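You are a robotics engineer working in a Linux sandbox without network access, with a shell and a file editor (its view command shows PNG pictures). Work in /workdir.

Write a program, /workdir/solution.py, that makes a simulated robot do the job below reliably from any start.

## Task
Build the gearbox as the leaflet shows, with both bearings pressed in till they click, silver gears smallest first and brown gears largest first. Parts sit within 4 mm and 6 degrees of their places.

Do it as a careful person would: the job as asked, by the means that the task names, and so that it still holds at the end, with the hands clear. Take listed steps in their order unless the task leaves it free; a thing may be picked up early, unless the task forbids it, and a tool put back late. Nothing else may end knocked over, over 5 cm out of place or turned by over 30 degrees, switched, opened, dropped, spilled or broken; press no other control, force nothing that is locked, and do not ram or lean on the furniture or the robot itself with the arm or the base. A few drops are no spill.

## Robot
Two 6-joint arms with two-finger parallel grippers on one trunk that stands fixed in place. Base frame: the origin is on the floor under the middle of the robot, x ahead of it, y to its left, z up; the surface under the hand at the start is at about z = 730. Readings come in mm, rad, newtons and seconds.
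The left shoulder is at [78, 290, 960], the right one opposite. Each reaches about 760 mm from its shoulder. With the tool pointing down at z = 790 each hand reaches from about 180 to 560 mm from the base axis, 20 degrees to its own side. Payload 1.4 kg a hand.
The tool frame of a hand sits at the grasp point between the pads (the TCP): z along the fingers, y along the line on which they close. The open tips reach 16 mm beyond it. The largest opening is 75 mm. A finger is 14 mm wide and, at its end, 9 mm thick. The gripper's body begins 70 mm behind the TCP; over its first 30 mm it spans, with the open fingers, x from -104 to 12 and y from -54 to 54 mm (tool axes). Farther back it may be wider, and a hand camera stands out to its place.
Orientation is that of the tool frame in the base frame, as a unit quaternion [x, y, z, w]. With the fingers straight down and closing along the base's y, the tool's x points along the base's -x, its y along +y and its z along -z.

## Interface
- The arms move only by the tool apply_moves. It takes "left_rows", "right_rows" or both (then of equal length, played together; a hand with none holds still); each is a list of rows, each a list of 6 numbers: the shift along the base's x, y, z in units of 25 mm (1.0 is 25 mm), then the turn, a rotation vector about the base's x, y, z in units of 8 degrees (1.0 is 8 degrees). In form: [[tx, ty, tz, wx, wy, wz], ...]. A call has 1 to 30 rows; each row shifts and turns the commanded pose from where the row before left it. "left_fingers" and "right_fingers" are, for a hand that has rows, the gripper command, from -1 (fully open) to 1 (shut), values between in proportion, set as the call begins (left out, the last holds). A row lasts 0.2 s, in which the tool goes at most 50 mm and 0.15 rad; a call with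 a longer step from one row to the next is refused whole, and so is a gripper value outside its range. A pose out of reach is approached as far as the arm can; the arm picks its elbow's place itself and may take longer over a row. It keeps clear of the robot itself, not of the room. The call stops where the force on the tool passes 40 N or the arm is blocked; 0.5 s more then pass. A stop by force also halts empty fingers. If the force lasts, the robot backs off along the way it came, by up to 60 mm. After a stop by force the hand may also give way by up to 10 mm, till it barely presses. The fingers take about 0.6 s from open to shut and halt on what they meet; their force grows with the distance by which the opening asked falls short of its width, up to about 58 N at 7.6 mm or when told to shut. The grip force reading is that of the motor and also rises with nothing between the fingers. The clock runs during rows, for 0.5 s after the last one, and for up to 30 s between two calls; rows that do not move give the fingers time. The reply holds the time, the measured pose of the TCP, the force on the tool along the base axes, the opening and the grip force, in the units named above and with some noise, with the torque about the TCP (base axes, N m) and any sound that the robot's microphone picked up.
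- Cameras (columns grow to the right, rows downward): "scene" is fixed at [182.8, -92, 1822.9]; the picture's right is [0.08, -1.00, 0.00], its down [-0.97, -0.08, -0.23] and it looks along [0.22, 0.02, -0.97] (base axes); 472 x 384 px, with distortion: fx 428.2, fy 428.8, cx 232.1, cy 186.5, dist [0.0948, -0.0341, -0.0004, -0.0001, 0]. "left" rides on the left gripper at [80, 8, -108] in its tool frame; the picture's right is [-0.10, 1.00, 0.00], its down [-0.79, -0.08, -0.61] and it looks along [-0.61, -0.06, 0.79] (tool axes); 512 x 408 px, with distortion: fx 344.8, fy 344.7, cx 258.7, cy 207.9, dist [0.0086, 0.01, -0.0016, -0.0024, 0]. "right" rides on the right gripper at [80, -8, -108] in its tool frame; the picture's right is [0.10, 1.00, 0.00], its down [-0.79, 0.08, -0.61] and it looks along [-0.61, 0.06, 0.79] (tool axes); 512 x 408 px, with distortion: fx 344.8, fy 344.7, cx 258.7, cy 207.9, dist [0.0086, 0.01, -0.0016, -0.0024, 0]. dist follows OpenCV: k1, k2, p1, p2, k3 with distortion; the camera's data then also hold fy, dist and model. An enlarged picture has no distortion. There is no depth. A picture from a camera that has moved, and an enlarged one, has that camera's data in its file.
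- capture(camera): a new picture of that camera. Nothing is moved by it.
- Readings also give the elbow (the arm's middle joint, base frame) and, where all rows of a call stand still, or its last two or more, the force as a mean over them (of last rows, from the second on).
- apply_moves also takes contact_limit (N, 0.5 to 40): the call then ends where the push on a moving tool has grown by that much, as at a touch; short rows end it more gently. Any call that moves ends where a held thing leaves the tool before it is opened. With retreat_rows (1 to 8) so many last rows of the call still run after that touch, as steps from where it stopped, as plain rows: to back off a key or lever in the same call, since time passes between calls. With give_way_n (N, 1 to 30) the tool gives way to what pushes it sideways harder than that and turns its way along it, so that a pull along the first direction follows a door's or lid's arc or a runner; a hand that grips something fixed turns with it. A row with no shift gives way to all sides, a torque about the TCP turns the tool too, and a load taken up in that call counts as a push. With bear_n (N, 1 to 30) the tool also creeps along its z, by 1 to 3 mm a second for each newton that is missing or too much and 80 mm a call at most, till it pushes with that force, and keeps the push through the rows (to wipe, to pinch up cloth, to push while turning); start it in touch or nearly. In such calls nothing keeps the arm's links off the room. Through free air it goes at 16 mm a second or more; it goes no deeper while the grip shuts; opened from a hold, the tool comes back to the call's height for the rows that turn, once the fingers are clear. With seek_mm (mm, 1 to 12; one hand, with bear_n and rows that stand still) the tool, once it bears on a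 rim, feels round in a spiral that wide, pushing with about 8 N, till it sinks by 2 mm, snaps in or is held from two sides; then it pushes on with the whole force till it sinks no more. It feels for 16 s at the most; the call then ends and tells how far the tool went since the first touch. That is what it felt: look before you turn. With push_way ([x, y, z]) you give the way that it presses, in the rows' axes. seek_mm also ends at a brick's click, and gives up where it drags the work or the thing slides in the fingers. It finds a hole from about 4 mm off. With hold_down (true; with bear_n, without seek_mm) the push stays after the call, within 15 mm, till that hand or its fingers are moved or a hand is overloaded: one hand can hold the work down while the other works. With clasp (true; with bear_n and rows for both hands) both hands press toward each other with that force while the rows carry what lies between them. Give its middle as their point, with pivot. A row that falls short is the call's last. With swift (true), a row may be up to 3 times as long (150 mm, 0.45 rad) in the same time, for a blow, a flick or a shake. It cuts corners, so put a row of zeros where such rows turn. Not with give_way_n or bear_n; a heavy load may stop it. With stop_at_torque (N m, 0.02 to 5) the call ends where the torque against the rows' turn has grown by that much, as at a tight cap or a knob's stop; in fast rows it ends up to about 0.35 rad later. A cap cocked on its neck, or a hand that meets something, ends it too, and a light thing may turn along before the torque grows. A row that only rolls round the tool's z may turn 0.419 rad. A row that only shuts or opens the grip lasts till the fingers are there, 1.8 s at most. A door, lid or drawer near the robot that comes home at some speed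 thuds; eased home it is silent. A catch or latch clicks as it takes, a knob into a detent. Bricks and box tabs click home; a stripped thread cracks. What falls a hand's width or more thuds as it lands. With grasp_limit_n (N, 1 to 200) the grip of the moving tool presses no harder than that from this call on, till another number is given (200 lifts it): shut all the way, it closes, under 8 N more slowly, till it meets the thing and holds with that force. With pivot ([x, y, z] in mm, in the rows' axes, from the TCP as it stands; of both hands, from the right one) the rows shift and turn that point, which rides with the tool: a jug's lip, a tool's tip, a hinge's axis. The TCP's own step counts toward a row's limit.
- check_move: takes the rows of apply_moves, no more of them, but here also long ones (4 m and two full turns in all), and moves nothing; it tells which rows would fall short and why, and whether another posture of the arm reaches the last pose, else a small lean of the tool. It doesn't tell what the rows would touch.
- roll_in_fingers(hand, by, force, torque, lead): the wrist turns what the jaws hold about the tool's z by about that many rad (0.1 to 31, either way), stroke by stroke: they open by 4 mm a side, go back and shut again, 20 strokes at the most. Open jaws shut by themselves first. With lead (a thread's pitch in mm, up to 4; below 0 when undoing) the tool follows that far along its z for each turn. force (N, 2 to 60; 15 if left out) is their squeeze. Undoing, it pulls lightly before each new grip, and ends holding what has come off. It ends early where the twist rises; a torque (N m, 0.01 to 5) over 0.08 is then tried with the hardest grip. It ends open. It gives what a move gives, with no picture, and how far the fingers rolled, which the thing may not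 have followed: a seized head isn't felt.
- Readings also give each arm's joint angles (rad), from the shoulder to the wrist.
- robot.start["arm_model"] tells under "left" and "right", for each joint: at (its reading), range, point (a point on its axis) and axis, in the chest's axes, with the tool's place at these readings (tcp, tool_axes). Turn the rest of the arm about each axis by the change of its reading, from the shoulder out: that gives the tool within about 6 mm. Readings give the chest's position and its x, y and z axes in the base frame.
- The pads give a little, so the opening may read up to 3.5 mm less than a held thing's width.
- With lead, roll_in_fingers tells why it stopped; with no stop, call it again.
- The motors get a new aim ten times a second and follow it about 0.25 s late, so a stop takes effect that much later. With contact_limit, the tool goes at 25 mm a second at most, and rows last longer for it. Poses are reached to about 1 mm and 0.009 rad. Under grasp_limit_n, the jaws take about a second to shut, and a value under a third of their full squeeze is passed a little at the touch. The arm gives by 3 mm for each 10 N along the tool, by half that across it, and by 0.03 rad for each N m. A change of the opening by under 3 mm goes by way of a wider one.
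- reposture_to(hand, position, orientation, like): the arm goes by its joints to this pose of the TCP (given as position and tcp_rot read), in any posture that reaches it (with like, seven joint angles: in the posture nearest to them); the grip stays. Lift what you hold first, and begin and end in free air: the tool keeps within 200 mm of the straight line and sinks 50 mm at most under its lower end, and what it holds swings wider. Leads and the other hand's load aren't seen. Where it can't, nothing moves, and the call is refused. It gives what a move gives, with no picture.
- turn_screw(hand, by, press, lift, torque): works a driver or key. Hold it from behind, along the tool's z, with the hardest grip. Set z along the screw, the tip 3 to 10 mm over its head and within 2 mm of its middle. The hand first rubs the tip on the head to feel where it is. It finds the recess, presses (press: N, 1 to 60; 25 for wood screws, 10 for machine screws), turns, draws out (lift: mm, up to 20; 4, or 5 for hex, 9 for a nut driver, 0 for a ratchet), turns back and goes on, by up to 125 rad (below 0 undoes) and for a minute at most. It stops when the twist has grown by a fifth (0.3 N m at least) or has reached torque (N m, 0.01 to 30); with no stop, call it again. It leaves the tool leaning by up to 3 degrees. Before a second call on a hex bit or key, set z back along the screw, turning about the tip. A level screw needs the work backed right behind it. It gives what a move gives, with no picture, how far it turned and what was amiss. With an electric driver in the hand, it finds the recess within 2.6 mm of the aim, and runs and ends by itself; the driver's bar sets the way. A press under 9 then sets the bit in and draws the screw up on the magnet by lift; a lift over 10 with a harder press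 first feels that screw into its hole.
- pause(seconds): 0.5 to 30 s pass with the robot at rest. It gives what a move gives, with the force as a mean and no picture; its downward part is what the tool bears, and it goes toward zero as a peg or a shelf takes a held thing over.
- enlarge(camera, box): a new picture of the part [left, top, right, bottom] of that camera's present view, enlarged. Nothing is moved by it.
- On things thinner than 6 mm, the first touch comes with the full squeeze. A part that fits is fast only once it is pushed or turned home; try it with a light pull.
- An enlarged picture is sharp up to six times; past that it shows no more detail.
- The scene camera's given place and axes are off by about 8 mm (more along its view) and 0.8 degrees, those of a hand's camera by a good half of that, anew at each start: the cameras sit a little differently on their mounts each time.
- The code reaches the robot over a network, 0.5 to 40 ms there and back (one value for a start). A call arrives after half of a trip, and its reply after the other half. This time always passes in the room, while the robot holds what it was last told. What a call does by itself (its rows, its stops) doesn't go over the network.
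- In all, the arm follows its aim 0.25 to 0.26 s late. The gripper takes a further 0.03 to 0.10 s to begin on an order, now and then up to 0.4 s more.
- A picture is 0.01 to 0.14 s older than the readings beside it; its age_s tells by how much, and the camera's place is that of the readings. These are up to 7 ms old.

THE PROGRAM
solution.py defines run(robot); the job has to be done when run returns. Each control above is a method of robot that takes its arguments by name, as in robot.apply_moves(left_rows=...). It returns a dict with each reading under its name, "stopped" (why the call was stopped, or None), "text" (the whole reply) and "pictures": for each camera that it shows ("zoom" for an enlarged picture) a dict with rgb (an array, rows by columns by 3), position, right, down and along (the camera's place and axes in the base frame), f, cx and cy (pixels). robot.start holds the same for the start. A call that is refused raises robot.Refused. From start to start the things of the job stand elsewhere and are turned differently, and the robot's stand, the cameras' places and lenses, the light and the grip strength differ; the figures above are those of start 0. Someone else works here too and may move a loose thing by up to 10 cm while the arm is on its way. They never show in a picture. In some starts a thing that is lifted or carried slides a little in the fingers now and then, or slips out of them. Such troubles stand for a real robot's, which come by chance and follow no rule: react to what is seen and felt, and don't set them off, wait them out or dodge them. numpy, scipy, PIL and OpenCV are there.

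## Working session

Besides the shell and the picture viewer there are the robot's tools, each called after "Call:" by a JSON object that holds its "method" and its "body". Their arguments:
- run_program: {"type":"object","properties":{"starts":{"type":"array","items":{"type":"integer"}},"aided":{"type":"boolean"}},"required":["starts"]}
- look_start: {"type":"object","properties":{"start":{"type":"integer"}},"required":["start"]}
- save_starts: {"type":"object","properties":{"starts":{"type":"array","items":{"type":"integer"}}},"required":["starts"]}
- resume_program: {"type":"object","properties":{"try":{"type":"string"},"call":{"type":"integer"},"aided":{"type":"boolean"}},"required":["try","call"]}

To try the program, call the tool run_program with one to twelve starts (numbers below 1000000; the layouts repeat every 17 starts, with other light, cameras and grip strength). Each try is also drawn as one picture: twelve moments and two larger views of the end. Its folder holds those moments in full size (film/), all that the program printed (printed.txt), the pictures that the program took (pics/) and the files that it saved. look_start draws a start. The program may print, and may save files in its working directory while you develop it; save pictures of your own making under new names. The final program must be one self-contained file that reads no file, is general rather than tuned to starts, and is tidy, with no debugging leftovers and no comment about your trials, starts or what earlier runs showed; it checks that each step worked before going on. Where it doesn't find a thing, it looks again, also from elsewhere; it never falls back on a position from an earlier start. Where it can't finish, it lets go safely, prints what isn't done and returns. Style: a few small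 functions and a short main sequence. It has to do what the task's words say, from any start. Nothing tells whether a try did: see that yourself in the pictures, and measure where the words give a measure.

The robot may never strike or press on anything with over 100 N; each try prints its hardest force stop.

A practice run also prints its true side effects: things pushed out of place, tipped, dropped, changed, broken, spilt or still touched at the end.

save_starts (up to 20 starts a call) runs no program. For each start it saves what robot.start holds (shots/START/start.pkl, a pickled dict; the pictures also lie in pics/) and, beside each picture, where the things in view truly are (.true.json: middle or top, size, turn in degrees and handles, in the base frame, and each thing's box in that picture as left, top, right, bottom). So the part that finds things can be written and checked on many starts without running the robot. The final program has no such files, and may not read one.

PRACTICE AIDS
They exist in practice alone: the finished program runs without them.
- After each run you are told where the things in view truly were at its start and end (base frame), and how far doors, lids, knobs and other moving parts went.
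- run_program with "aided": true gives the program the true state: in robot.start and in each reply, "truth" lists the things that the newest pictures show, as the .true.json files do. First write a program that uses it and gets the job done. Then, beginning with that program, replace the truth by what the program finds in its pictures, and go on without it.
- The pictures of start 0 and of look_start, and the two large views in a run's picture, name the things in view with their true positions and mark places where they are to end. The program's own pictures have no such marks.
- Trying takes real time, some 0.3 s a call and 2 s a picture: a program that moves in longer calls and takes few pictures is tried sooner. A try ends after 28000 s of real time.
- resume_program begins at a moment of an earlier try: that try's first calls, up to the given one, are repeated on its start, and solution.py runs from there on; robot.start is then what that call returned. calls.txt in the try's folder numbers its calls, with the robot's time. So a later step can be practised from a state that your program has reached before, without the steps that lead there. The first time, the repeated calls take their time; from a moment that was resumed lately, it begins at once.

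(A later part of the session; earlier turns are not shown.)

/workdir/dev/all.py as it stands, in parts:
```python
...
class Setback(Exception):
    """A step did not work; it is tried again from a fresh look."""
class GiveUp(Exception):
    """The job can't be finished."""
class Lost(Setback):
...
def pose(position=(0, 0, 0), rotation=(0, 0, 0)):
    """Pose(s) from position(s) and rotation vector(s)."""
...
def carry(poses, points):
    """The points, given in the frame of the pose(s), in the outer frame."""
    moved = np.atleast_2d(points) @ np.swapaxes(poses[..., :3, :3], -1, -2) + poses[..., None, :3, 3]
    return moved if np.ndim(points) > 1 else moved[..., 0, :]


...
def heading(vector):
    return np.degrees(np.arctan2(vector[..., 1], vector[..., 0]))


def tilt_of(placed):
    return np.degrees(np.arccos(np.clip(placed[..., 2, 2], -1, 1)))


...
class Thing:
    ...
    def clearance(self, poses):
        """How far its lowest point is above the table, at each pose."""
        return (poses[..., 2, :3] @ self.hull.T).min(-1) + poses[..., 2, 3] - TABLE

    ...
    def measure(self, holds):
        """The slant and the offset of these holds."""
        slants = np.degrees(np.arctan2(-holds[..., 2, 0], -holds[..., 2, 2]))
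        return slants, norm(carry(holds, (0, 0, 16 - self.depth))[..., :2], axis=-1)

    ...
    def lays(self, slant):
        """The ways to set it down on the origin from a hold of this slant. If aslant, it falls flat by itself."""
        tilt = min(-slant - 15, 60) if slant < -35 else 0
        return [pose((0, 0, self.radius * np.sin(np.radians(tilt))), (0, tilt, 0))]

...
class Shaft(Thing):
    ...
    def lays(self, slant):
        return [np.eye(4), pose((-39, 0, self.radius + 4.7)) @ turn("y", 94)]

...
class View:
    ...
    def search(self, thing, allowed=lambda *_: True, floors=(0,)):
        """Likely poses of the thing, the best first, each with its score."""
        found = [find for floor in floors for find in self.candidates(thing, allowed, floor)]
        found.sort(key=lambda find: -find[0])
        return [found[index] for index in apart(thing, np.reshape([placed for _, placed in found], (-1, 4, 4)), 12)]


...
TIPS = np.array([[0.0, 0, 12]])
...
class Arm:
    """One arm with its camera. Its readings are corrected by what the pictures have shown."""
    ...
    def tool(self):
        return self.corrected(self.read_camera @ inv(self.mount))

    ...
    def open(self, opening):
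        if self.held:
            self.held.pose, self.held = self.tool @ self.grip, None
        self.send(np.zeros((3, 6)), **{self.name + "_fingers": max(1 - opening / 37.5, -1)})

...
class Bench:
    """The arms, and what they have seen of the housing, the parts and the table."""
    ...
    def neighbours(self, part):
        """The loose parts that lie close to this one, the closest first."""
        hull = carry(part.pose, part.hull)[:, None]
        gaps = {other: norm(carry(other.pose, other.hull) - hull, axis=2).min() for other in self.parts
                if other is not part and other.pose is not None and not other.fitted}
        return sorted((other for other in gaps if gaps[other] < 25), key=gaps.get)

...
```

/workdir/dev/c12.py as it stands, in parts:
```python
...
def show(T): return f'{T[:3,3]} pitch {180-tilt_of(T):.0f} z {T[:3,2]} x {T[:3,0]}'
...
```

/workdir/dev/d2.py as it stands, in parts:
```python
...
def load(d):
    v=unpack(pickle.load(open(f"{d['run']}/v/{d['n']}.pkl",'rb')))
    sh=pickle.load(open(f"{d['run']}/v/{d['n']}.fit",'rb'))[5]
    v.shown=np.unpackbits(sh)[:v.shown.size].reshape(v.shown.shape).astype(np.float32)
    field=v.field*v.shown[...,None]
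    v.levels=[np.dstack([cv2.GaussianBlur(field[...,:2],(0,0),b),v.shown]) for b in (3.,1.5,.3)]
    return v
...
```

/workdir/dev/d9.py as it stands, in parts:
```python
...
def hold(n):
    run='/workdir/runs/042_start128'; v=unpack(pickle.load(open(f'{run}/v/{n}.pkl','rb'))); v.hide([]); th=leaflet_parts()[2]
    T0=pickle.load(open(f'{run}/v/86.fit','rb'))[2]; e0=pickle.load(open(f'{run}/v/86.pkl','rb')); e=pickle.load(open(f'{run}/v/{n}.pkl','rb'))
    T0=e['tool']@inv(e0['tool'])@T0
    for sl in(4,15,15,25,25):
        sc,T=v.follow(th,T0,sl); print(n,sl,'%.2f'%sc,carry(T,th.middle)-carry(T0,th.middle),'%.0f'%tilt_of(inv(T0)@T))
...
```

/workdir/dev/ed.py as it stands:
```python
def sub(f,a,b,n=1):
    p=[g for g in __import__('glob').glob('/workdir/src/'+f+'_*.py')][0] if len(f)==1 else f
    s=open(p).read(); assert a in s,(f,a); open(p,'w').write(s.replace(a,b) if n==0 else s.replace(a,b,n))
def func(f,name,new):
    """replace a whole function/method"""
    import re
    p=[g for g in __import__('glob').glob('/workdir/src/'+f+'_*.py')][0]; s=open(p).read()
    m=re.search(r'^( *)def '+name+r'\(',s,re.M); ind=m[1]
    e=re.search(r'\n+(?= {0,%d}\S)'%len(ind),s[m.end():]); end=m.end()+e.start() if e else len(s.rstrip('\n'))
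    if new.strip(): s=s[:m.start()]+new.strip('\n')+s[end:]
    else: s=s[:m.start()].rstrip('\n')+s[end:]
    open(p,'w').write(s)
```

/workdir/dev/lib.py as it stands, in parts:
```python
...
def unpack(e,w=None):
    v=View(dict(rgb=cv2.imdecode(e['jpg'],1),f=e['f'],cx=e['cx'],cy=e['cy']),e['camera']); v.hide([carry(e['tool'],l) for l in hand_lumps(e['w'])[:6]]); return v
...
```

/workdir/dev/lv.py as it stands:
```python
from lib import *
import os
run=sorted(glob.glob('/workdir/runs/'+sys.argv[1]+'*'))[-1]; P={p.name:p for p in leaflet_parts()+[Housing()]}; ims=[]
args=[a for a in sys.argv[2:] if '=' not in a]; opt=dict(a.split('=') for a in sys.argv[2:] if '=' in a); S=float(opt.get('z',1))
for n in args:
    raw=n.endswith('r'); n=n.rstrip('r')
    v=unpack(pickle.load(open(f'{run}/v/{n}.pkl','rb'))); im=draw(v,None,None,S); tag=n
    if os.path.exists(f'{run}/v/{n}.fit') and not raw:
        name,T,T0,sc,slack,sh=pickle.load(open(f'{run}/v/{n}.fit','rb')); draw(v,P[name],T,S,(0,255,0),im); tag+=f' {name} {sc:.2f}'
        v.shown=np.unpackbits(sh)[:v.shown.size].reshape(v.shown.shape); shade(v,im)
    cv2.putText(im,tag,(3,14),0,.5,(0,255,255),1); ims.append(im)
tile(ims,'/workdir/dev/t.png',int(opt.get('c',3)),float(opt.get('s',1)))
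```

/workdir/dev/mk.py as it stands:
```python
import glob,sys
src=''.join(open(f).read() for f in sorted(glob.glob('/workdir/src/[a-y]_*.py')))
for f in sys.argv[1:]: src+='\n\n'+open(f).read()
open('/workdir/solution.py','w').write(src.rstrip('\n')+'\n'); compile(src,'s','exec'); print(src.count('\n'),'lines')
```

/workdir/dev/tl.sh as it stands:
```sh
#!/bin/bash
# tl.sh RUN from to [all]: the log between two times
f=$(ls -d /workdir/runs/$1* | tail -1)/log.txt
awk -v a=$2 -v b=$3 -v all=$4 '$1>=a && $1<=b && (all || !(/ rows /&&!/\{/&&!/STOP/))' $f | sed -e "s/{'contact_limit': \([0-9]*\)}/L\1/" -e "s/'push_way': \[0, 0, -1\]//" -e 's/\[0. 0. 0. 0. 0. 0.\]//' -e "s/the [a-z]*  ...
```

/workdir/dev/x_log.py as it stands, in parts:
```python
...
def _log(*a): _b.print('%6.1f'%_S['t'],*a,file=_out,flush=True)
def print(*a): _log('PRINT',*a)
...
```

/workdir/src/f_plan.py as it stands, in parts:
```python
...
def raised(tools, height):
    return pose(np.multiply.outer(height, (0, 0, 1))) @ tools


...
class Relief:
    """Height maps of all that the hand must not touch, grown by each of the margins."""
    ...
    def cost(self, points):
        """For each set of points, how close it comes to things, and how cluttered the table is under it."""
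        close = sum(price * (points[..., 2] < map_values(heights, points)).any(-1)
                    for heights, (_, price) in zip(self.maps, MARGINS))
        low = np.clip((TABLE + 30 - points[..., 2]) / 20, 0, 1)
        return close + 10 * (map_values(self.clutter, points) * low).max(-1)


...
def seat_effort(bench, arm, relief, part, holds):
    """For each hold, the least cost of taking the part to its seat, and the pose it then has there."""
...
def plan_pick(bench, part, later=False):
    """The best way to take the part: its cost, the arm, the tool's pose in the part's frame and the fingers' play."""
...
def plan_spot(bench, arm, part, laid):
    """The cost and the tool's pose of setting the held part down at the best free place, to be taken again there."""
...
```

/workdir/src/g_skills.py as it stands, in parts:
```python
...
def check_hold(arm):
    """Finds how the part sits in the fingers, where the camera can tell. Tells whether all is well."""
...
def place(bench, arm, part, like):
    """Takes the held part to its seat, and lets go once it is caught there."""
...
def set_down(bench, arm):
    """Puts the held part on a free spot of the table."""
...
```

```bash
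cd /workdir/dev; ./tl.sh 045_start170 205 420 | grep -vE "see#.*housing|L14" | cut -c1-170; ./tl.sh 045_start176 290 400 | grep -vE "see#.*housing|L14" | cut -c1-170
```

```text
 207.8 == deliver left small bearing calls 120
 207.8 see#47 small bearing 0.73 c1.0 [576.7 153.8 841. ] d [2.3 -0.8 0.8] tilt 2.2
 207.8 hold small bearing [3.8 0.1 16. ] slant 25.5 side -0.0 w 26.4
 207.8 == place left small bearing calls 121
 215.8 err [6.8 30.9 91. ] tilt 1.0
 221.8 see#49 small bearing 0.46 c0.7 [365.7 24.1 778.2] d [0.1 3.1 2.2] tilt 0.8
 221.8 see#49 small bearing 0.46 c0.7 [365.7 24.1 778.2] d [0.1 3.1 2.2] tilt 0.8
 221.8 see#49 small bearing 0.53 c0.7 [365.2 7.5 767.6] d [-0.4 -13.5 -8.4] tilt 4.9
 221.8 hold small bearing [-4.6 0.6 29.3] slant 25.5 side 0.0 w 26.4
 221.8 err [0.7 -11.1 6.9] tilt 0.5
 225.7 err [-2.8 -3.3 7.9] tilt 0.9
 228.0 err [0.6 1.9 9.4] tilt 0.2
 230.1 err [0.1 0.6 8.5] tilt 0.1
 230.1 steer off 0.58
 231.8 l rows 4 [0. 0. -14.5 0. 0. 0. ] L13 -> [368.3 35.4 778. ] F [0.2 0.2 -0.1] w 26.4 s0.00 
 231.8 err [0.5 0.6 -6.2] tilt 0.1
 249.3 l rows 10 {'bear_n': 15, , 'seek_mm': 6} -> [365.5 26.9 776.4] F [3.7 1.7 6.6] w 26.4 s0.00 went: [-1.6, -6.2, 0.4]
 249.3 err [0.4 -5.7 -6.3] tilt 2.2
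 251.4 see#56 small bearing 0.61 c0.7 [358.6 15.5 773.6] d [-2.3 2.3 1.7] tilt 4.0
 251.4 hold small bearing [-2.9 -1.7 26.7] slant 25.5 side 0.0 w 26.4
 251.4 err [-9.2 -3. 13.1] tilt 1.7
 254.2 err [-0.3 0.9 13.3] tilt 0.4
 257.2 err [-2.9 -1.3 8.8] tilt 0.5
 259.5 err [-0.7 -2.4 10.7] tilt 0.4
 262.3 err [0.4 -0.2 7.4] tilt 0.4
 262.3 steer off 0.44
 263.6 l rows 3 [0. 0. -13.3 0. 0. 0. ] L13 -> [368.7 31.5 777.1] F [0.3 0.6 1.2] w 26.4 s0.00 
 263.6 err [0.1 -0.2 -4.2] tilt 0.4
 281.1 l rows 10 {'bear_n': 15, , 'seek_mm': 9} -> [366.1 28.3 780.2] F [1.6 -0.7 7.6] w 26.4 s0.00 went: [-2.8, -5.3, 0.7]
 281.1 err [-0.8 -6.1 -4. ] tilt 3.2
 282.9 see#64 small bearing 0.63 c0.9 [358.1 22.9 771.6] d [0.1 2.8 1.6] tilt 4.6
 282.9 hold small bearing [-0.7 -1.3 23.9] slant 25.5 side 0.0 w 26.4
 282.9 err [-12.2 5.6 9.2] tilt 1.0
 286.2 err [-2.4 -1.4 14.9] tilt 0.4
 288.2 err [1.1 1.2 9.3] tilt 0.1
 290.2 err [-1.1 -0.7 8.7] tilt 0.2
 292.4 err [0.2 -0.8 9.7] tilt 0.3
 292.4 steer off 0.82
 293.9 l rows 4 [0. 0. -15.6 -0. 0. 0. ] L13 -> [367.8 27.8 776.4] F [-2.2 2. 9.3] w 26.4 s0.00 
 293.9 err [-1.4 -0.7 -3.3] tilt 0.2
 311.0 l rows 10 {'bear_n': 15, , 'seek_mm': 9} -> [365.5 23.4 779. ] F [3.2 1.4 5.9] w 26.4 s0.00 went: [-0.8, -3.8, 0.5]
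 311.0 err [-1.3 -4.8 -2.7] tilt 2.5
 312.9 PRINT Trying again: the small bearing did not go in.
 319.2 == deliver left small bearing calls 172
 319.2 == set_down left calls 172
 341.1 l rows 2 [0. 0. -3. 0. 0. 0.] L7 -> [435.7 313. 765.4] F [0.1 -0.6 1. ] w 26.4 s0.00 
 342.0 l rows 2 [0. 0. -3. 0. 0. 0.] L7 -> [437.2 313.6 763.4] F [0.8 -0.2 1.5] w 26.4 s0.00 
 342.9 l rows 2 [0. 0. -3. 0. 0. 0.] L7 -> [435.1 313.2 760.1] F [-1.2 0.1 0.8] w 26.4 s0.00 
 343.8 l rows 2 [0. 0. -3. 0. 0. 0.] L7 -> [436. 312.5 757.6] F [0.8 -0.3 0.6] w 26.4 s0.00 
 344.8 l rows 2 [0. 0. -3. 0. 0. 0.] L7 -> [436. 313.6 755.2] F [-1.7 0.3 1.5] w 26.4 s0.00 
 345.7 l rows 2 [0. 0. -3. 0. 0. 0.] L7 -> [435.8 314. 752.2] F [-1.2 -0.6 0.9] w 26.4 s0.00 
 346.6 l rows 2 [0. 0. -3. 0. 0. 0.] L7 -> [435.3 313. 749.1] F [-2.2 0. 1.9] w 26.4 s0.00 
 347.5 l rows 2 [0. 0. -3. 0. 0. 0.] L7 -> [436.9 313.5 745.2] F [-0.7 -1.1 1.4] w 26.4 s0.00 
 348.8 l rows 2 [0. 0. -3. 0. 0. 0.] L7 -> [437.4 313. 744.9] F [-3.2 0.7 1.4] w 26.4 s0.00 STOP force
 350.3 l rows 2 [0. 0. -3. 0. 0. 0.] L7 -> [438. 313.4 746. ] F [-2.2 0.3 0.9] w 26.4 s0.00 STOP force
 351.6 l rows 3 fingers -0.12 -> [437.5 313.6 745.7] F [0. 0.5 2.3] w 42.6 s0.00 
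 356.6 == pick small bearing calls 192
 356.6 plan small bearing cost 1.0 left slant 0 off 0 pitch 0 head -5 skew 0 play 14 at [448.2 317.6 724.9]
 361.5 see#72 small bearing 0.98 c1.0 [437.6 315.2 731. ] d [-10.6 -2.4 6. ] tilt 0.4
 361.5 plan small bearing cost 0.7 left slant 0 off 0 pitch 0 head -4 skew 0 play 14 at [437.6 315.2 731. ]
 370.8 l rows 3 fingers -0.12 -> [439.8 319.4 858. ] F [-1.7 -0.3 -0.1] w 42.6 s0.00 
 375.5 see#74 small bearing 0.94 c1.0 [439.2 313.9 733.8] d [1.6 -1.3 2.8] tilt 1.2
 377.8 see#75 small bearing 0.90 c1.0 [439.7 313.1 730.3] d [0.4 -0.8 -3.5] tilt 1.9
 377.8 steer off 0.76
 380.1 see#76 small bearing 0.86 c1.0 [440.8 312.4 729.8] d [1.2 -0.6 -0.5] tilt 2.4
 381.1 see#77 small bearing 0.86 c1.0 [439.6 311.9 729.4] d [-1. -0.6 -0.4] tilt 2.4
 383.0 l rows 5 fingers 1 -> [440.6 314.1 743.4] F [2.6 0.6 4.5] w 26.6 s0.00 
 389.1 == deliver left small bearing calls 211
 389.1 see#78 small bearing 0.85 c1.0 [441.3 311.7 853.3] d [-0.2 0.2 0.2] tilt 2.5
 389.1 hold small bearing [-0.7 0. 14.9] slant -0.0 side -0.0 w 26.4
 389.1 == place left small bearing calls 212
 397.3 err [6.1 4.5 83.6] tilt 1.2
 403.0 see#80 small bearing 0.76 c1.0 [366.9 20.4 774.2] d [-0. -0.2 -0.2] tilt 2.1
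 403.0 hold small bearing [-0.8 0. 15.1] slant -0.0 side -0.0 w 26.4
 403.0 err [2.8 4. 13.3] tilt 0.1
 405.2 err [0.5 0.3 9.6] tilt 0.3
 405.2 steer off 0.59
 407.1 l rows 4 [0. 0. -15.6 -0. -0. -0. ] L13 -> [369.8 21.1 773.8] F [-2.2 0.4 2.4] w 26.4 s0.00 STOP force
 407.1 err [0.3 0.7 1.2] tilt 1.0
 290.7 l rows 5 fingers 1 -> [550. 311.6 745.6] F [1.1 -1.7 4.8] w 26.5 s0.02 
 296.0 == deliver left small bearing calls 161
 296.0 see#64 small bearing 0.74 c1.0 [550.8 317.2 845.7] d [-0.2 0.3 0.1] tilt 0.9
 296.0 hold small bearing [0.2 0.1 17.7] slant 25.0 side -0.0 w 26.5
 296.0 == place left small bearing calls 162
 306.6 err [-6.9 30.9 88.1] tilt 0.8
 313.6 see#66 small bearing 0.58 c0.7 [374.7 10.1 776. ] d [-0.1 1. 1. ] tilt 1.5
 313.6 hold small bearing [0.6 0.2 16.3] slant 25.0 side -0.0 w 26.5
 313.6 err [1.3 0.2 16.8] tilt 0.7
 316.8 err [-1.5 -2.3 9.8] tilt 0.6
 319.0 err [1.5 1.4 10. ] tilt 0.2
 321.1 err [-0.2 -0.6 8.5] tilt 0.2
 321.1 steer off 0.65
 322.9 l rows 4 [0. 0. -14.5 -0. 0. 0. ] L13 -> [371.3 16.9 777.9] F [1.5 -1.1 5.3] w 26.5 s0.00 STOP force
 322.9 err [-0.7 -0. 2.8] tilt 0.3
 340.4 l rows 10 {'bear_n': 15, , 'seek_mm': 6} -> [373.9 17.4 778.6] F [2.2 5.4 12.8] w 26.5 s0.00 went: [3.9, 1.5, 0.2]
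 340.4 err [4.1 1.7 2.9] tilt 2.4
 341.9 see#73 small bearing 0.61 c0.5 [375.7 2.8 771.4] d [0.3 -2. -1.1] tilt 2.8
 341.9 hold small bearing [-0.5 0.1 18. ] slant 25.0 side 0.0 w 26.5
 341.9 err [0.8 -7.8 9.3] tilt 1.2
 345.2 err [-2.3 -1.6 15.4] tilt 0.4
 347.3 err [0.2 0.5 8.2] tilt 0.4
 347.3 steer off 0.56
 349.2 l rows 4 [0. 0. -14.1 -0. 0. 0. ] L13 -> [370.6 18.8 778.8] F [-1.5 2.3 1.3] w 26.5 s0.00 STOP force
 349.2 err [-0.6 -0.2 1.8] tilt 0.5
 366.6 l rows 10 {'bear_n': 15, , 'seek_mm': 9} -> [376.5 16.8 776.3] F [2.1 5.1 12.6] w 26.5 s0.00 went: [4.1, 2.3, 0.0]
 366.6 err [4. 0.7 1.7] tilt 1.0
 368.1 see#79 small bearing 0.35 c0.5 [373.2 7.7 770.6] d [-0.4 -0.8 -1. ] tilt 3.9
 368.1 see#79 small bearing 0.41 c0.6 [373.3 -33.8 746. ] d [-0.3 -42.3 -25.5] tilt 6.6
 368.1 see#79 small bearing 0.42 c0.6 [373.2 -33.7 746. ] d [-0.3 -42.2 -25.5] tilt 6.5
 368.1 hold small bearing [-0.5 0.1 18. ] slant 25.0 side 0.0 w 26.5
 368.1 err [-1.3 -1.4 7.9] tilt 0.3
 370.7 err [-1.2 0.1 14.3] tilt 0.4
 372.9 err [0.7 -1.1 9. ] tilt 0.1
 375.1 err [-1.7 0.2 10.4] tilt 0.2
 377.0 err [0.7 0.8 8.1] tilt 0.2
 377.0 steer off 1.12
 379.0 l rows 4 [0. 0. -14.2 0. 0. 0. ] L13 -> [371.6 18.1 778.2] F [-2.6 1.7 0.2] w 26.5 s0.00 STOP force
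 379.0 err [0.7 0.2 1.8] tilt 0.3
 396.2 l rows 10 {'bear_n': 15, , 'seek_mm': 9} -> [374.4 19.2 776.7] F [-1.2 4.9 13.7] w 26.5 s0.00 went: [3.4, 0.0, -0.3]
 396.2 err [4.2 0. 1.5] tilt 0.7
 397.8 PRINT Trying again: the small bearing did not go in.
```

```bash
cd /workdir/dev; python3 lv.py 045_start170 47 49r 49 56 64 c=5 s=0.7; cp t.png t1.png; python3 lv.py 045_start176 64 66r 66 73 79r c=5 s=0.7; python3 -c "
import cv2,numpy as np
cv2.imwrite('t.png',np.vstack([cv2.imread('t1.png'),cv2.imread('t.png')]))"; grep -h "hold small bearing\|did not go in\|MISFIT small bearing" ../runs/04[1-5]*/log.txt | wc -l
```

```text
284
```

View /workdir/dev/t.png

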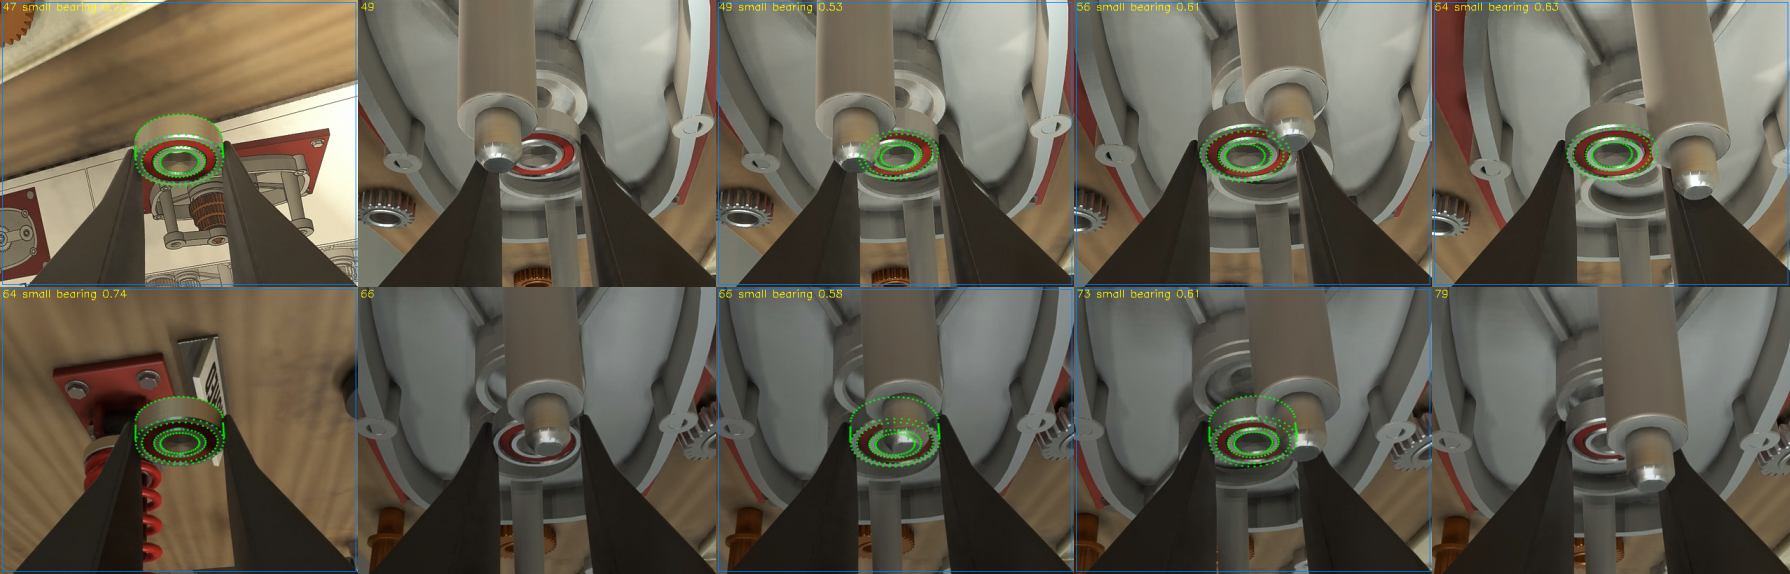

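```bash
while [ ! -f /tmp/bash_jobs.1000/180087d11e1f/rc ]; do sleep 3; done; cat /tmp/bash_jobs.1000/180087d11e1f/stdout /tmp/bash_jobs.1000/180087d11e1f/stderr
```

```text
1c1
< 0 [375.  -5.] small bearing[633, 134, 734] t0 18/32 l s35 o2 p14 k0 st0.00
---
> 0 [375.  -5.] small bearing[633, 134, 734] t0 18/33 l s35 o2 p14 k0 st0.00
6c6
< 5 [325. -55.] large bearing[226, 32, 736] t0 48/11 r s40 o2 p14 k0 st0.97; silver shaft[450, 55, 746] t101 24/19 l s-55 o0 p14 k0 st0.46; bridge[231, -162, 736] t0 37/43 r s-20 o46 p14 k0 st0.92
---
> 5 [325. -55.] large bearing[226, 32, 736] t0 49/11 r s40 o2 p14 k0 st0.97; silver shaft[450, 55, 746] t101 24/19 l s-55 o0 p14 k0 st0.46; bridge[231, -162, 736] t0 37/43 r s-20 o46 p14 k0 st0.92
8c8
< 7 [425. -55.] 
---
> 7 [425. -55.] silver shaft[599, 296, 769] t0 16/0 l s25 o0 p14 k0 st0.00
16,17c16,17
< 15 [375.  -5.] large bearing[615, 134, 743] t22 20/514 l s48 o5 p14 k0 st0.22
< 16 [ 325. -105.] large bearing[235, -28, 741] t14 51/26 r s-10 o2 p10 k8 st0.97; brown shaft[229, 81, 769] t0 14/5 r s40 o0 p14 k0 st0.67
---
> 15 [375.  -5.] large bearing[615, 134, 743] t22 20/515 l s48 o5 p14 k0 st0.22
> 16 [ 325. -105.] large bearing[235, -28, 741] t14 62/27 r s-10 o2 p10 k8 st0.97; brown shaft[229, 81, 769] t0 14/5 r s40 o0 p14 k0 st0.67
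large bearing cost 13.6 right slant 0 pitch 0 head -50 play 14 at [242.96 -32.08 738.27] 3.0s
```

```bash
cd /workdir/dev; diff -r ../src_045 ../src | head -60; grep -n "def seat_effort" -A9 ../src/f_plan.py
```

```text
diff -r ../src_045/f_plan.py ../src/f_plan.py
48c48
<         lumps = bench.housing.lumps()
---
>         lumps, shaky = bench.housing.lumps(), []
53,55c53,54
<                 if isinstance(part, Shaft) and placed is part.pose and not part.fitted:     # it topples at a touch
<                     lumps.append(carry(placed, circle(8, part.height + 12, 8)[:, :3]))
<         lumps.sort(key=lambda lump: lump[:, 2].max())
---
>                 if isinstance(part, Shaft) and placed is part.pose and not part.fitted and tilt_of(placed) < 30:
>                     shaky.append(carry(placed, part.height * UP))       # it topples at a touch
60c59,60
<             for lump in lumps:
---
>             berths = [top + circle(8 + margin, 12 + 2 * margin, 8)[:, :3] for top in shaky]
>             for lump in sorted(lumps + berths, key=lambda lump: lump[:, 2].max()):
diff -r ../src_045/g_skills.py ../src/g_skills.py
75,76c75,76
<     for grace in (0, 0, part.spare, part.spare + 1):
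<         arm.nudge(pose(miss) @ arm.tool)
---
>     for share, grace in ((1, 0), (0.8, 0), (0.8, part.spare), (0.8, part.spare + 1)):
>         arm.nudge(pose(share * miss) @ arm.tool)
82,83c82,83
<         miss *= 0.8
<     raise Setback(f"the fingers did not get down round the {part.name}")
---
>     if len(part.tried) < 3 or norm(miss) > part.spare + 2 + part.depth:     # in the end a shallow hold must do
>         raise Setback(f"the fingers did not get down round the {part.name}")
93:def seat_effort(bench, arm, relief, part, holds):
94-    """For each hold, the least cost of taking the part to its seat, and the pose it then has there."""
95-    seats = bench.seat(part) @ turn("z", np.arange(0, 360, 10 if part.round else 180))
96-    tools = raised(seats[:, None] @ holds, part.lowered)
97-    cost = effort(arm, relief, tools, part.width + 8, part.entry - part.lowered)
98-    blind = part.measure(holds)[0] > 44        # the camera would not see the housing
99-    return cost.min(0) + part.hold_cost(holds) + HOPELESS * blind, seats[cost.argmin(0)]
100-
101-
102-def onward_cost(bench, arm, relief, part, detour):
```

```bash
cd /workdir/dev; cat > d18.py <<'EOF'
from d17 import *
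from multiprocessing import Pool
def one(f):
    b=load(f); arm=b.busy; part=arm.held
    if part is None or part not in b.parts[:4]: return
    c,s=seat_effort(b,arm,Relief(b,part),part,inv(arm.grip)[None]); T=raised(s[0]@inv(arm.grip),part.entry)
    line_=carry(inv(b.housing.pose)@T,np.linspace(arm.mount[:3,3],(0,0,16),40)); g=min(np.where(line_[:,2]<87,norm(line_[:,:2]-(0,y),axis=1),99).min() for y in (78,-78))
    return '%s %s %s slant %.0f cost %.1f head %.0f gap %.0f'%(f.split('/')[-3],f.split('/')[-1].split('_')[0],part.name,part.measure(inv(arm.grip))[0],c[0],heading(-T[:3,0]),g)
if __name__=='__main__':
    with Pool(2) as p: print('\n'.join(r for r in p.map(one,sorted(f for f in glob.glob('/workdir/runs/045_*/st/*') if int(f.split('/')[-1].split('_')[0])<330)) if r))
EOF
python3 d18.py > a.txt 2>/dev/null; python3 - <<'EOF'
import sys; sys.path.insert(0,'/workdir/dev')
from ed import *
sub('f','''    blind = part.measure(holds)[0] > 44 ''','''    sights = np.linspace(arm.mount[:3, 3], np.outer((-1, 0, 1), (0, part.radius, 0)) + TIPS, 20)[:-4].reshape(-1, 3)
    cost += relief.cost(carry(raised(tools, part.entry - part.lowered), sights)).clip(0, 6)     # a post hides the part
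    blind = part.measure(holds)[0] > 44 ''')
EOF
python3 d18.py > b.txt 2>/dev/null; paste -d'|' a.txt <(sed 's/.*cost/ cost/' b.txt) | awk -F'|' '{split($1,a," "); split($2,b," "); if (a[9]!=b[2] || a[13]<20) print}'; wc -l a.txt; awk 'length>120{print FILENAME": "FNR}' ../src/*.py
```

```text
045_start170 120 small bearing slant 26 cost 9.8 head -108 gap 21| cost 10.8 head -8 gap 55
045_start170 172 small bearing slant 26 cost 7.8 head -97 gap 11| cost 8.3 head -7 gap 55
045_start170 211 small bearing slant -0 cost 0.2 head -102 gap 30| cost 0.7 head -102 gap 30
045_start170 279 large bearing slant 16 cost 5.1 head -96 gap 51| cost 5.1 head -96 gap 51
045_start170 329 silver shaft slant 15 cost 0.4 head -108 gap 52| cost 0.4 head -108 gap 52
045_start171 115 small bearing slant 5 cost 1.2 head -140 gap 48| cost 1.2 head -140 gap 48
045_start171 175 large bearing slant 5 cost 0.4 head 74 gap 25| cost 0.9 head 74 gap 25
045_start171 229 silver shaft slant 19 cost 0.0 head -105 gap 54| cost 0.0 head -105 gap 54
045_start172 210 small bearing slant -0 cost 0.9 head -102 gap 27| cost 1.4 head -102 gap 27
045_start172 266 large bearing slant 9 cost 1.3 head 45 gap 43| cost 1.8 head 45 gap 43
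045_start172 319 silver shaft slant 20 cost 0.0 head -109 gap 53| cost 0.0 head -109 gap 53
045_start173 125 small bearing slant -0 cost 0.7 head -47 gap 43| cost 0.7 head -37 gap 48
045_start173 181 large bearing slant 20 cost 2.2 head 85 gap 1| cost 5.4 head 125 gap 36
045_start173 233 silver shaft slant 20 cost 0.0 head -105 gap 52| cost 0.0 head -105 gap 52
045_start173 270 brown shaft slant 21 cost 0.5 head -102 gap 56| cost 0.5 head -102 gap 56
045_start174 194 small bearing slant 0 cost 0.0 head -92 gap 27| cost 0.5 head -92 gap 27
045_start174 257 large bearing slant -0 cost 1.7 head -93 gap 56| cost 1.7 head -93 gap 56
045_start174 313 silver shaft slant 19 cost 0.0 head -106 gap 52| cost 0.0 head -106 gap 52
045_start175 119 small bearing slant -10 cost 26.1 head 27 gap 57| cost 26.1 head 27 gap 57
045_start175 177 large bearing slant -0 cost 0.5 head 83 gap 27| cost 1.0 head 93 gap 28
045_start175 255 silver shaft slant 111 cost 2704.1 head -164 gap 56| cost 2710.1 head -164 gap 56
045_start175 295 silver shaft slant -52 cost 9.0 head -39 gap 55| cost 9.0 head -39 gap 55
045_start176 161 small bearing slant 25 cost 3.9 head -96 gap 10| cost 4.9 head -6 gap 56
045_start176 210 small bearing slant 25 cost 4.2 head -91 gap 5| cost 5.2 head -11 gap 55
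045_start176 245 small bearing slant 0 cost 0.3 head -101 gap 29| cost 0.8 head -101 gap 29
045_start176 300 large bearing slant 30 cost 6.1 head 97 gap 11| cost 8.6 head 117 gap 29
045_start177 130 small bearing slant 5 cost 0.8 head -47 gap 43| cost 1.3 head -47 gap 43
045_start177 182 large bearing slant -7 cost 6.6 head 63 gap 41| cost 7.1 head 63 gap 41
045_start177 254 silver shaft slant 42 cost 5.0 head -15 gap 54| cost 5.0 head -15 gap 54
045_start177 294 brown shaft slant 25 cost 0.8 head -92 gap 54| cost 0.8 head -92 gap 54
045_start178 118 small bearing slant -0 cost 1.3 head -133 gap 44| cost 1.3 head -133 gap 44
045_start178 172 large bearing slant -0 cost 0.0 head 85 gap 28| cost 0.5 head 85 gap 28
045_start178 226 silver shaft slant 20 cost 0.0 head -92 gap 50| cost 0.0 head -92 gap 50
045_start178 287 brown shaft slant 65 cost 511.4 head -20 gap 56| cost 511.9 head -20 gap 56
045_start178 324 brown shaft slant 25 cost 1.2 head -91 gap 55| cost 1.2 head -91 gap 55
045_start179 110 small bearing slant -10 cost 1.9 head -140 gap 49| cost 1.9 head -140 gap 49
045_start179 170 large bearing slant 30 cost 6.2 head 90 gap 3| cost 9.6 head -50 gap 54
045_start179 226 silver shaft slant 15 cost 0.4 head -116 gap 51| cost 0.4 head -116 gap 51
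045_start179 270 brown shaft slant 20 cost 0.5 head -97 gap 54| cost 0.5 head -97 gap 54
045_start180 115 small bearing slant 25 cost 28.3 head -89 gap 5| cost 29.3 head -129 gap 40
045_start180 169 large bearing slant 0 cost 0.1 head 89 gap 28| cost 0.6 head 89 gap 28
045_start180 221 silver shaft slant 30 cost 2.1 head 34 gap 54| cost 2.1 head 34 gap 54
045_start180 264 brown shaft slant 66 cost 530.6 head 93 gap 4| cost 536.6 head 93 gap 4
045_start180 295 brown shaft slant 20 cost 1.5 head 87 gap 52| cost 1.5 head 87 gap 52
045_start181 119 small bearing slant 25 cost 524.1 head 136 gap 56| cost 524.1 head 136 gap 56
045_start181 155 small bearing slant -0 cost 1.2 head -40 gap 47| cost 1.2 head -40 gap 47
045_start181 206 large bearing slant 35 cost 7.4 head -63 gap 41| cost 7.7 head -53 gap 56
045_start181 260 silver shaft slant 26 cost 1.3 head -39 gap 52| cost 1.3 head -39 gap 52
045_start181 308 brown shaft slant -100 cost 675.8 head -107 gap 52| cost 675.8 head -107 gap 52
49 a.txt
```

```bash
cd /workdir/dev; cat > x_bridge.py <<'EOF'
# ---- practice only: works on the bridge alone and lets it fall near the housing
import itertools as _it
_DR=np.random.default_rng(); _S['drops']=0
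Bench.next_part=lambda b: None if b.parts[10].fitted else b.busy.held or next((p for p in b.parts if p.in_the_way),b.parts[10])
def shut_in(b,p): return False
_outlooks0=Bench.outlooks
Bench.outlooks=lambda b,near: _it.islice(_outlooks0(b,near),14 if near is not None else 16)
def deliver(bench, arm, part):
    _log('== deliver',arm.name,part.name)
    if not arm.spoilt:
        arm.spoilt, part.in_the_way = True, False
        if not check_hold(arm): raise Setback(f"can't tell how the {part.name} sits in the fingers")
        if part.name!='bridge': return set_down(bench, arm)
        cost, seats = seat_effort(bench, arm, Relief(bench, part), part, inv(arm.grip)[None])
        if cost[0] < part.detour + 8:
            if _S['drops']<3: _S['drops']+=1; _S['drop']=_DR.uniform(25,90)
            return place(bench, arm, part, seats[0])
    part.detour = min(2 * part.detour, 60)
    set_down(bench, arm)
_send0=Arm.send
def _dsend(arm,rows,**o):
    d=_S.pop('drop',None)
    if d is None or not arm.held: return _send0(arm,rows,**o)
    rows=np.array(rows,float); rest=norm(np.cumsum(rows[::-1,:2],0)[::-1],axis=1); k=int(np.argmin(abs(rest-d))); part=arm.held
    if k: _send0(arm,rows[:k])
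    _log('DROP',part.name,carry(arm.tool@arm.grip,part.middle)-_S['bench'].housing.pose[:3,3])
    part.pose,arm.held=arm.tool@arm.grip,None
    arm.open(part.width+14); part.steps=1; part.detour=14.
    raise Lost(part)
Arm.send=_dsend
_work1=work_on
def work_on(bench,part):
    if part.steps>13: raise GiveUp('dev limit')
    _work1(bench,part)
EOF
cat > d19.py <<'EOF'
from d17 import *
for run,n in (('043_start110',252),('044_start151',253)):
    f=max(glob.glob(f'/workdir/runs/{run}/st/*'),key=lambda f:int(f.split('/')[-1].split('_')[0])); b=load(f); p=b.parts[10]
    for a in b.arms: a.held=None
    p.last_place=np.zeros(3); p.tried=[]; v=unpack(pickle.load(open(f'/workdir/runs/{run}/v/{n}.pkl','rb'))); p.pose=v.search(p,b.may_rest,(0,10,30))[0][1]
    print('edgewise',p.edgewise); show(b,p); c,arm,hold,play=plan_pick(b,p); arm.held,arm.grip=p,inv(hold)
    print('seat',seat_effort(b,arm,Relief(b,p),p,hold[None])[0],'measure',p.measure(hold),[x.name for x in b.neighbours(p)])
    for laid in p.lays(p.measure(hold)[0]):
        c,goal=plan_spot(b,arm,p,laid); T=goal@arm.grip; print('spot %.1f'%c,goal[:3,3],'tool pitch %.0f'%(180-tilt_of(goal)),'part tilt %.0f clear %.1f'%(tilt_of(T),p.clearance(T)))
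EOF
python3 d19.py; python3 mk.py x_log.py x_bridge.py
```

```text
edgewise -1.0
bridge cost 37.6 right slant -25 pitch 20 head 17 play 14 at [ 391.77 -105.96  770.23] 1.4s
seat [673.14] measure (np.float64(-25.0), np.float64(47.19097341700338)) []
spot 140.3 [ 434.1  -247.96  755.17] tool pitch 48 part tilt 45 clear 1.1
edgewise -1.0
bridge cost 38.8 right slant -35 pitch 25 head 33 play 14 at [ 334.15 -107.48  767.49] 1.4s
seat [848.19] measure (np.float64(-35.0), np.float64(2.571150438746158)) []
spot 120.9 [ 420.15 -274.71  754.85] tool pitch 46 part tilt 45 clear 0.7
1890 lines
```

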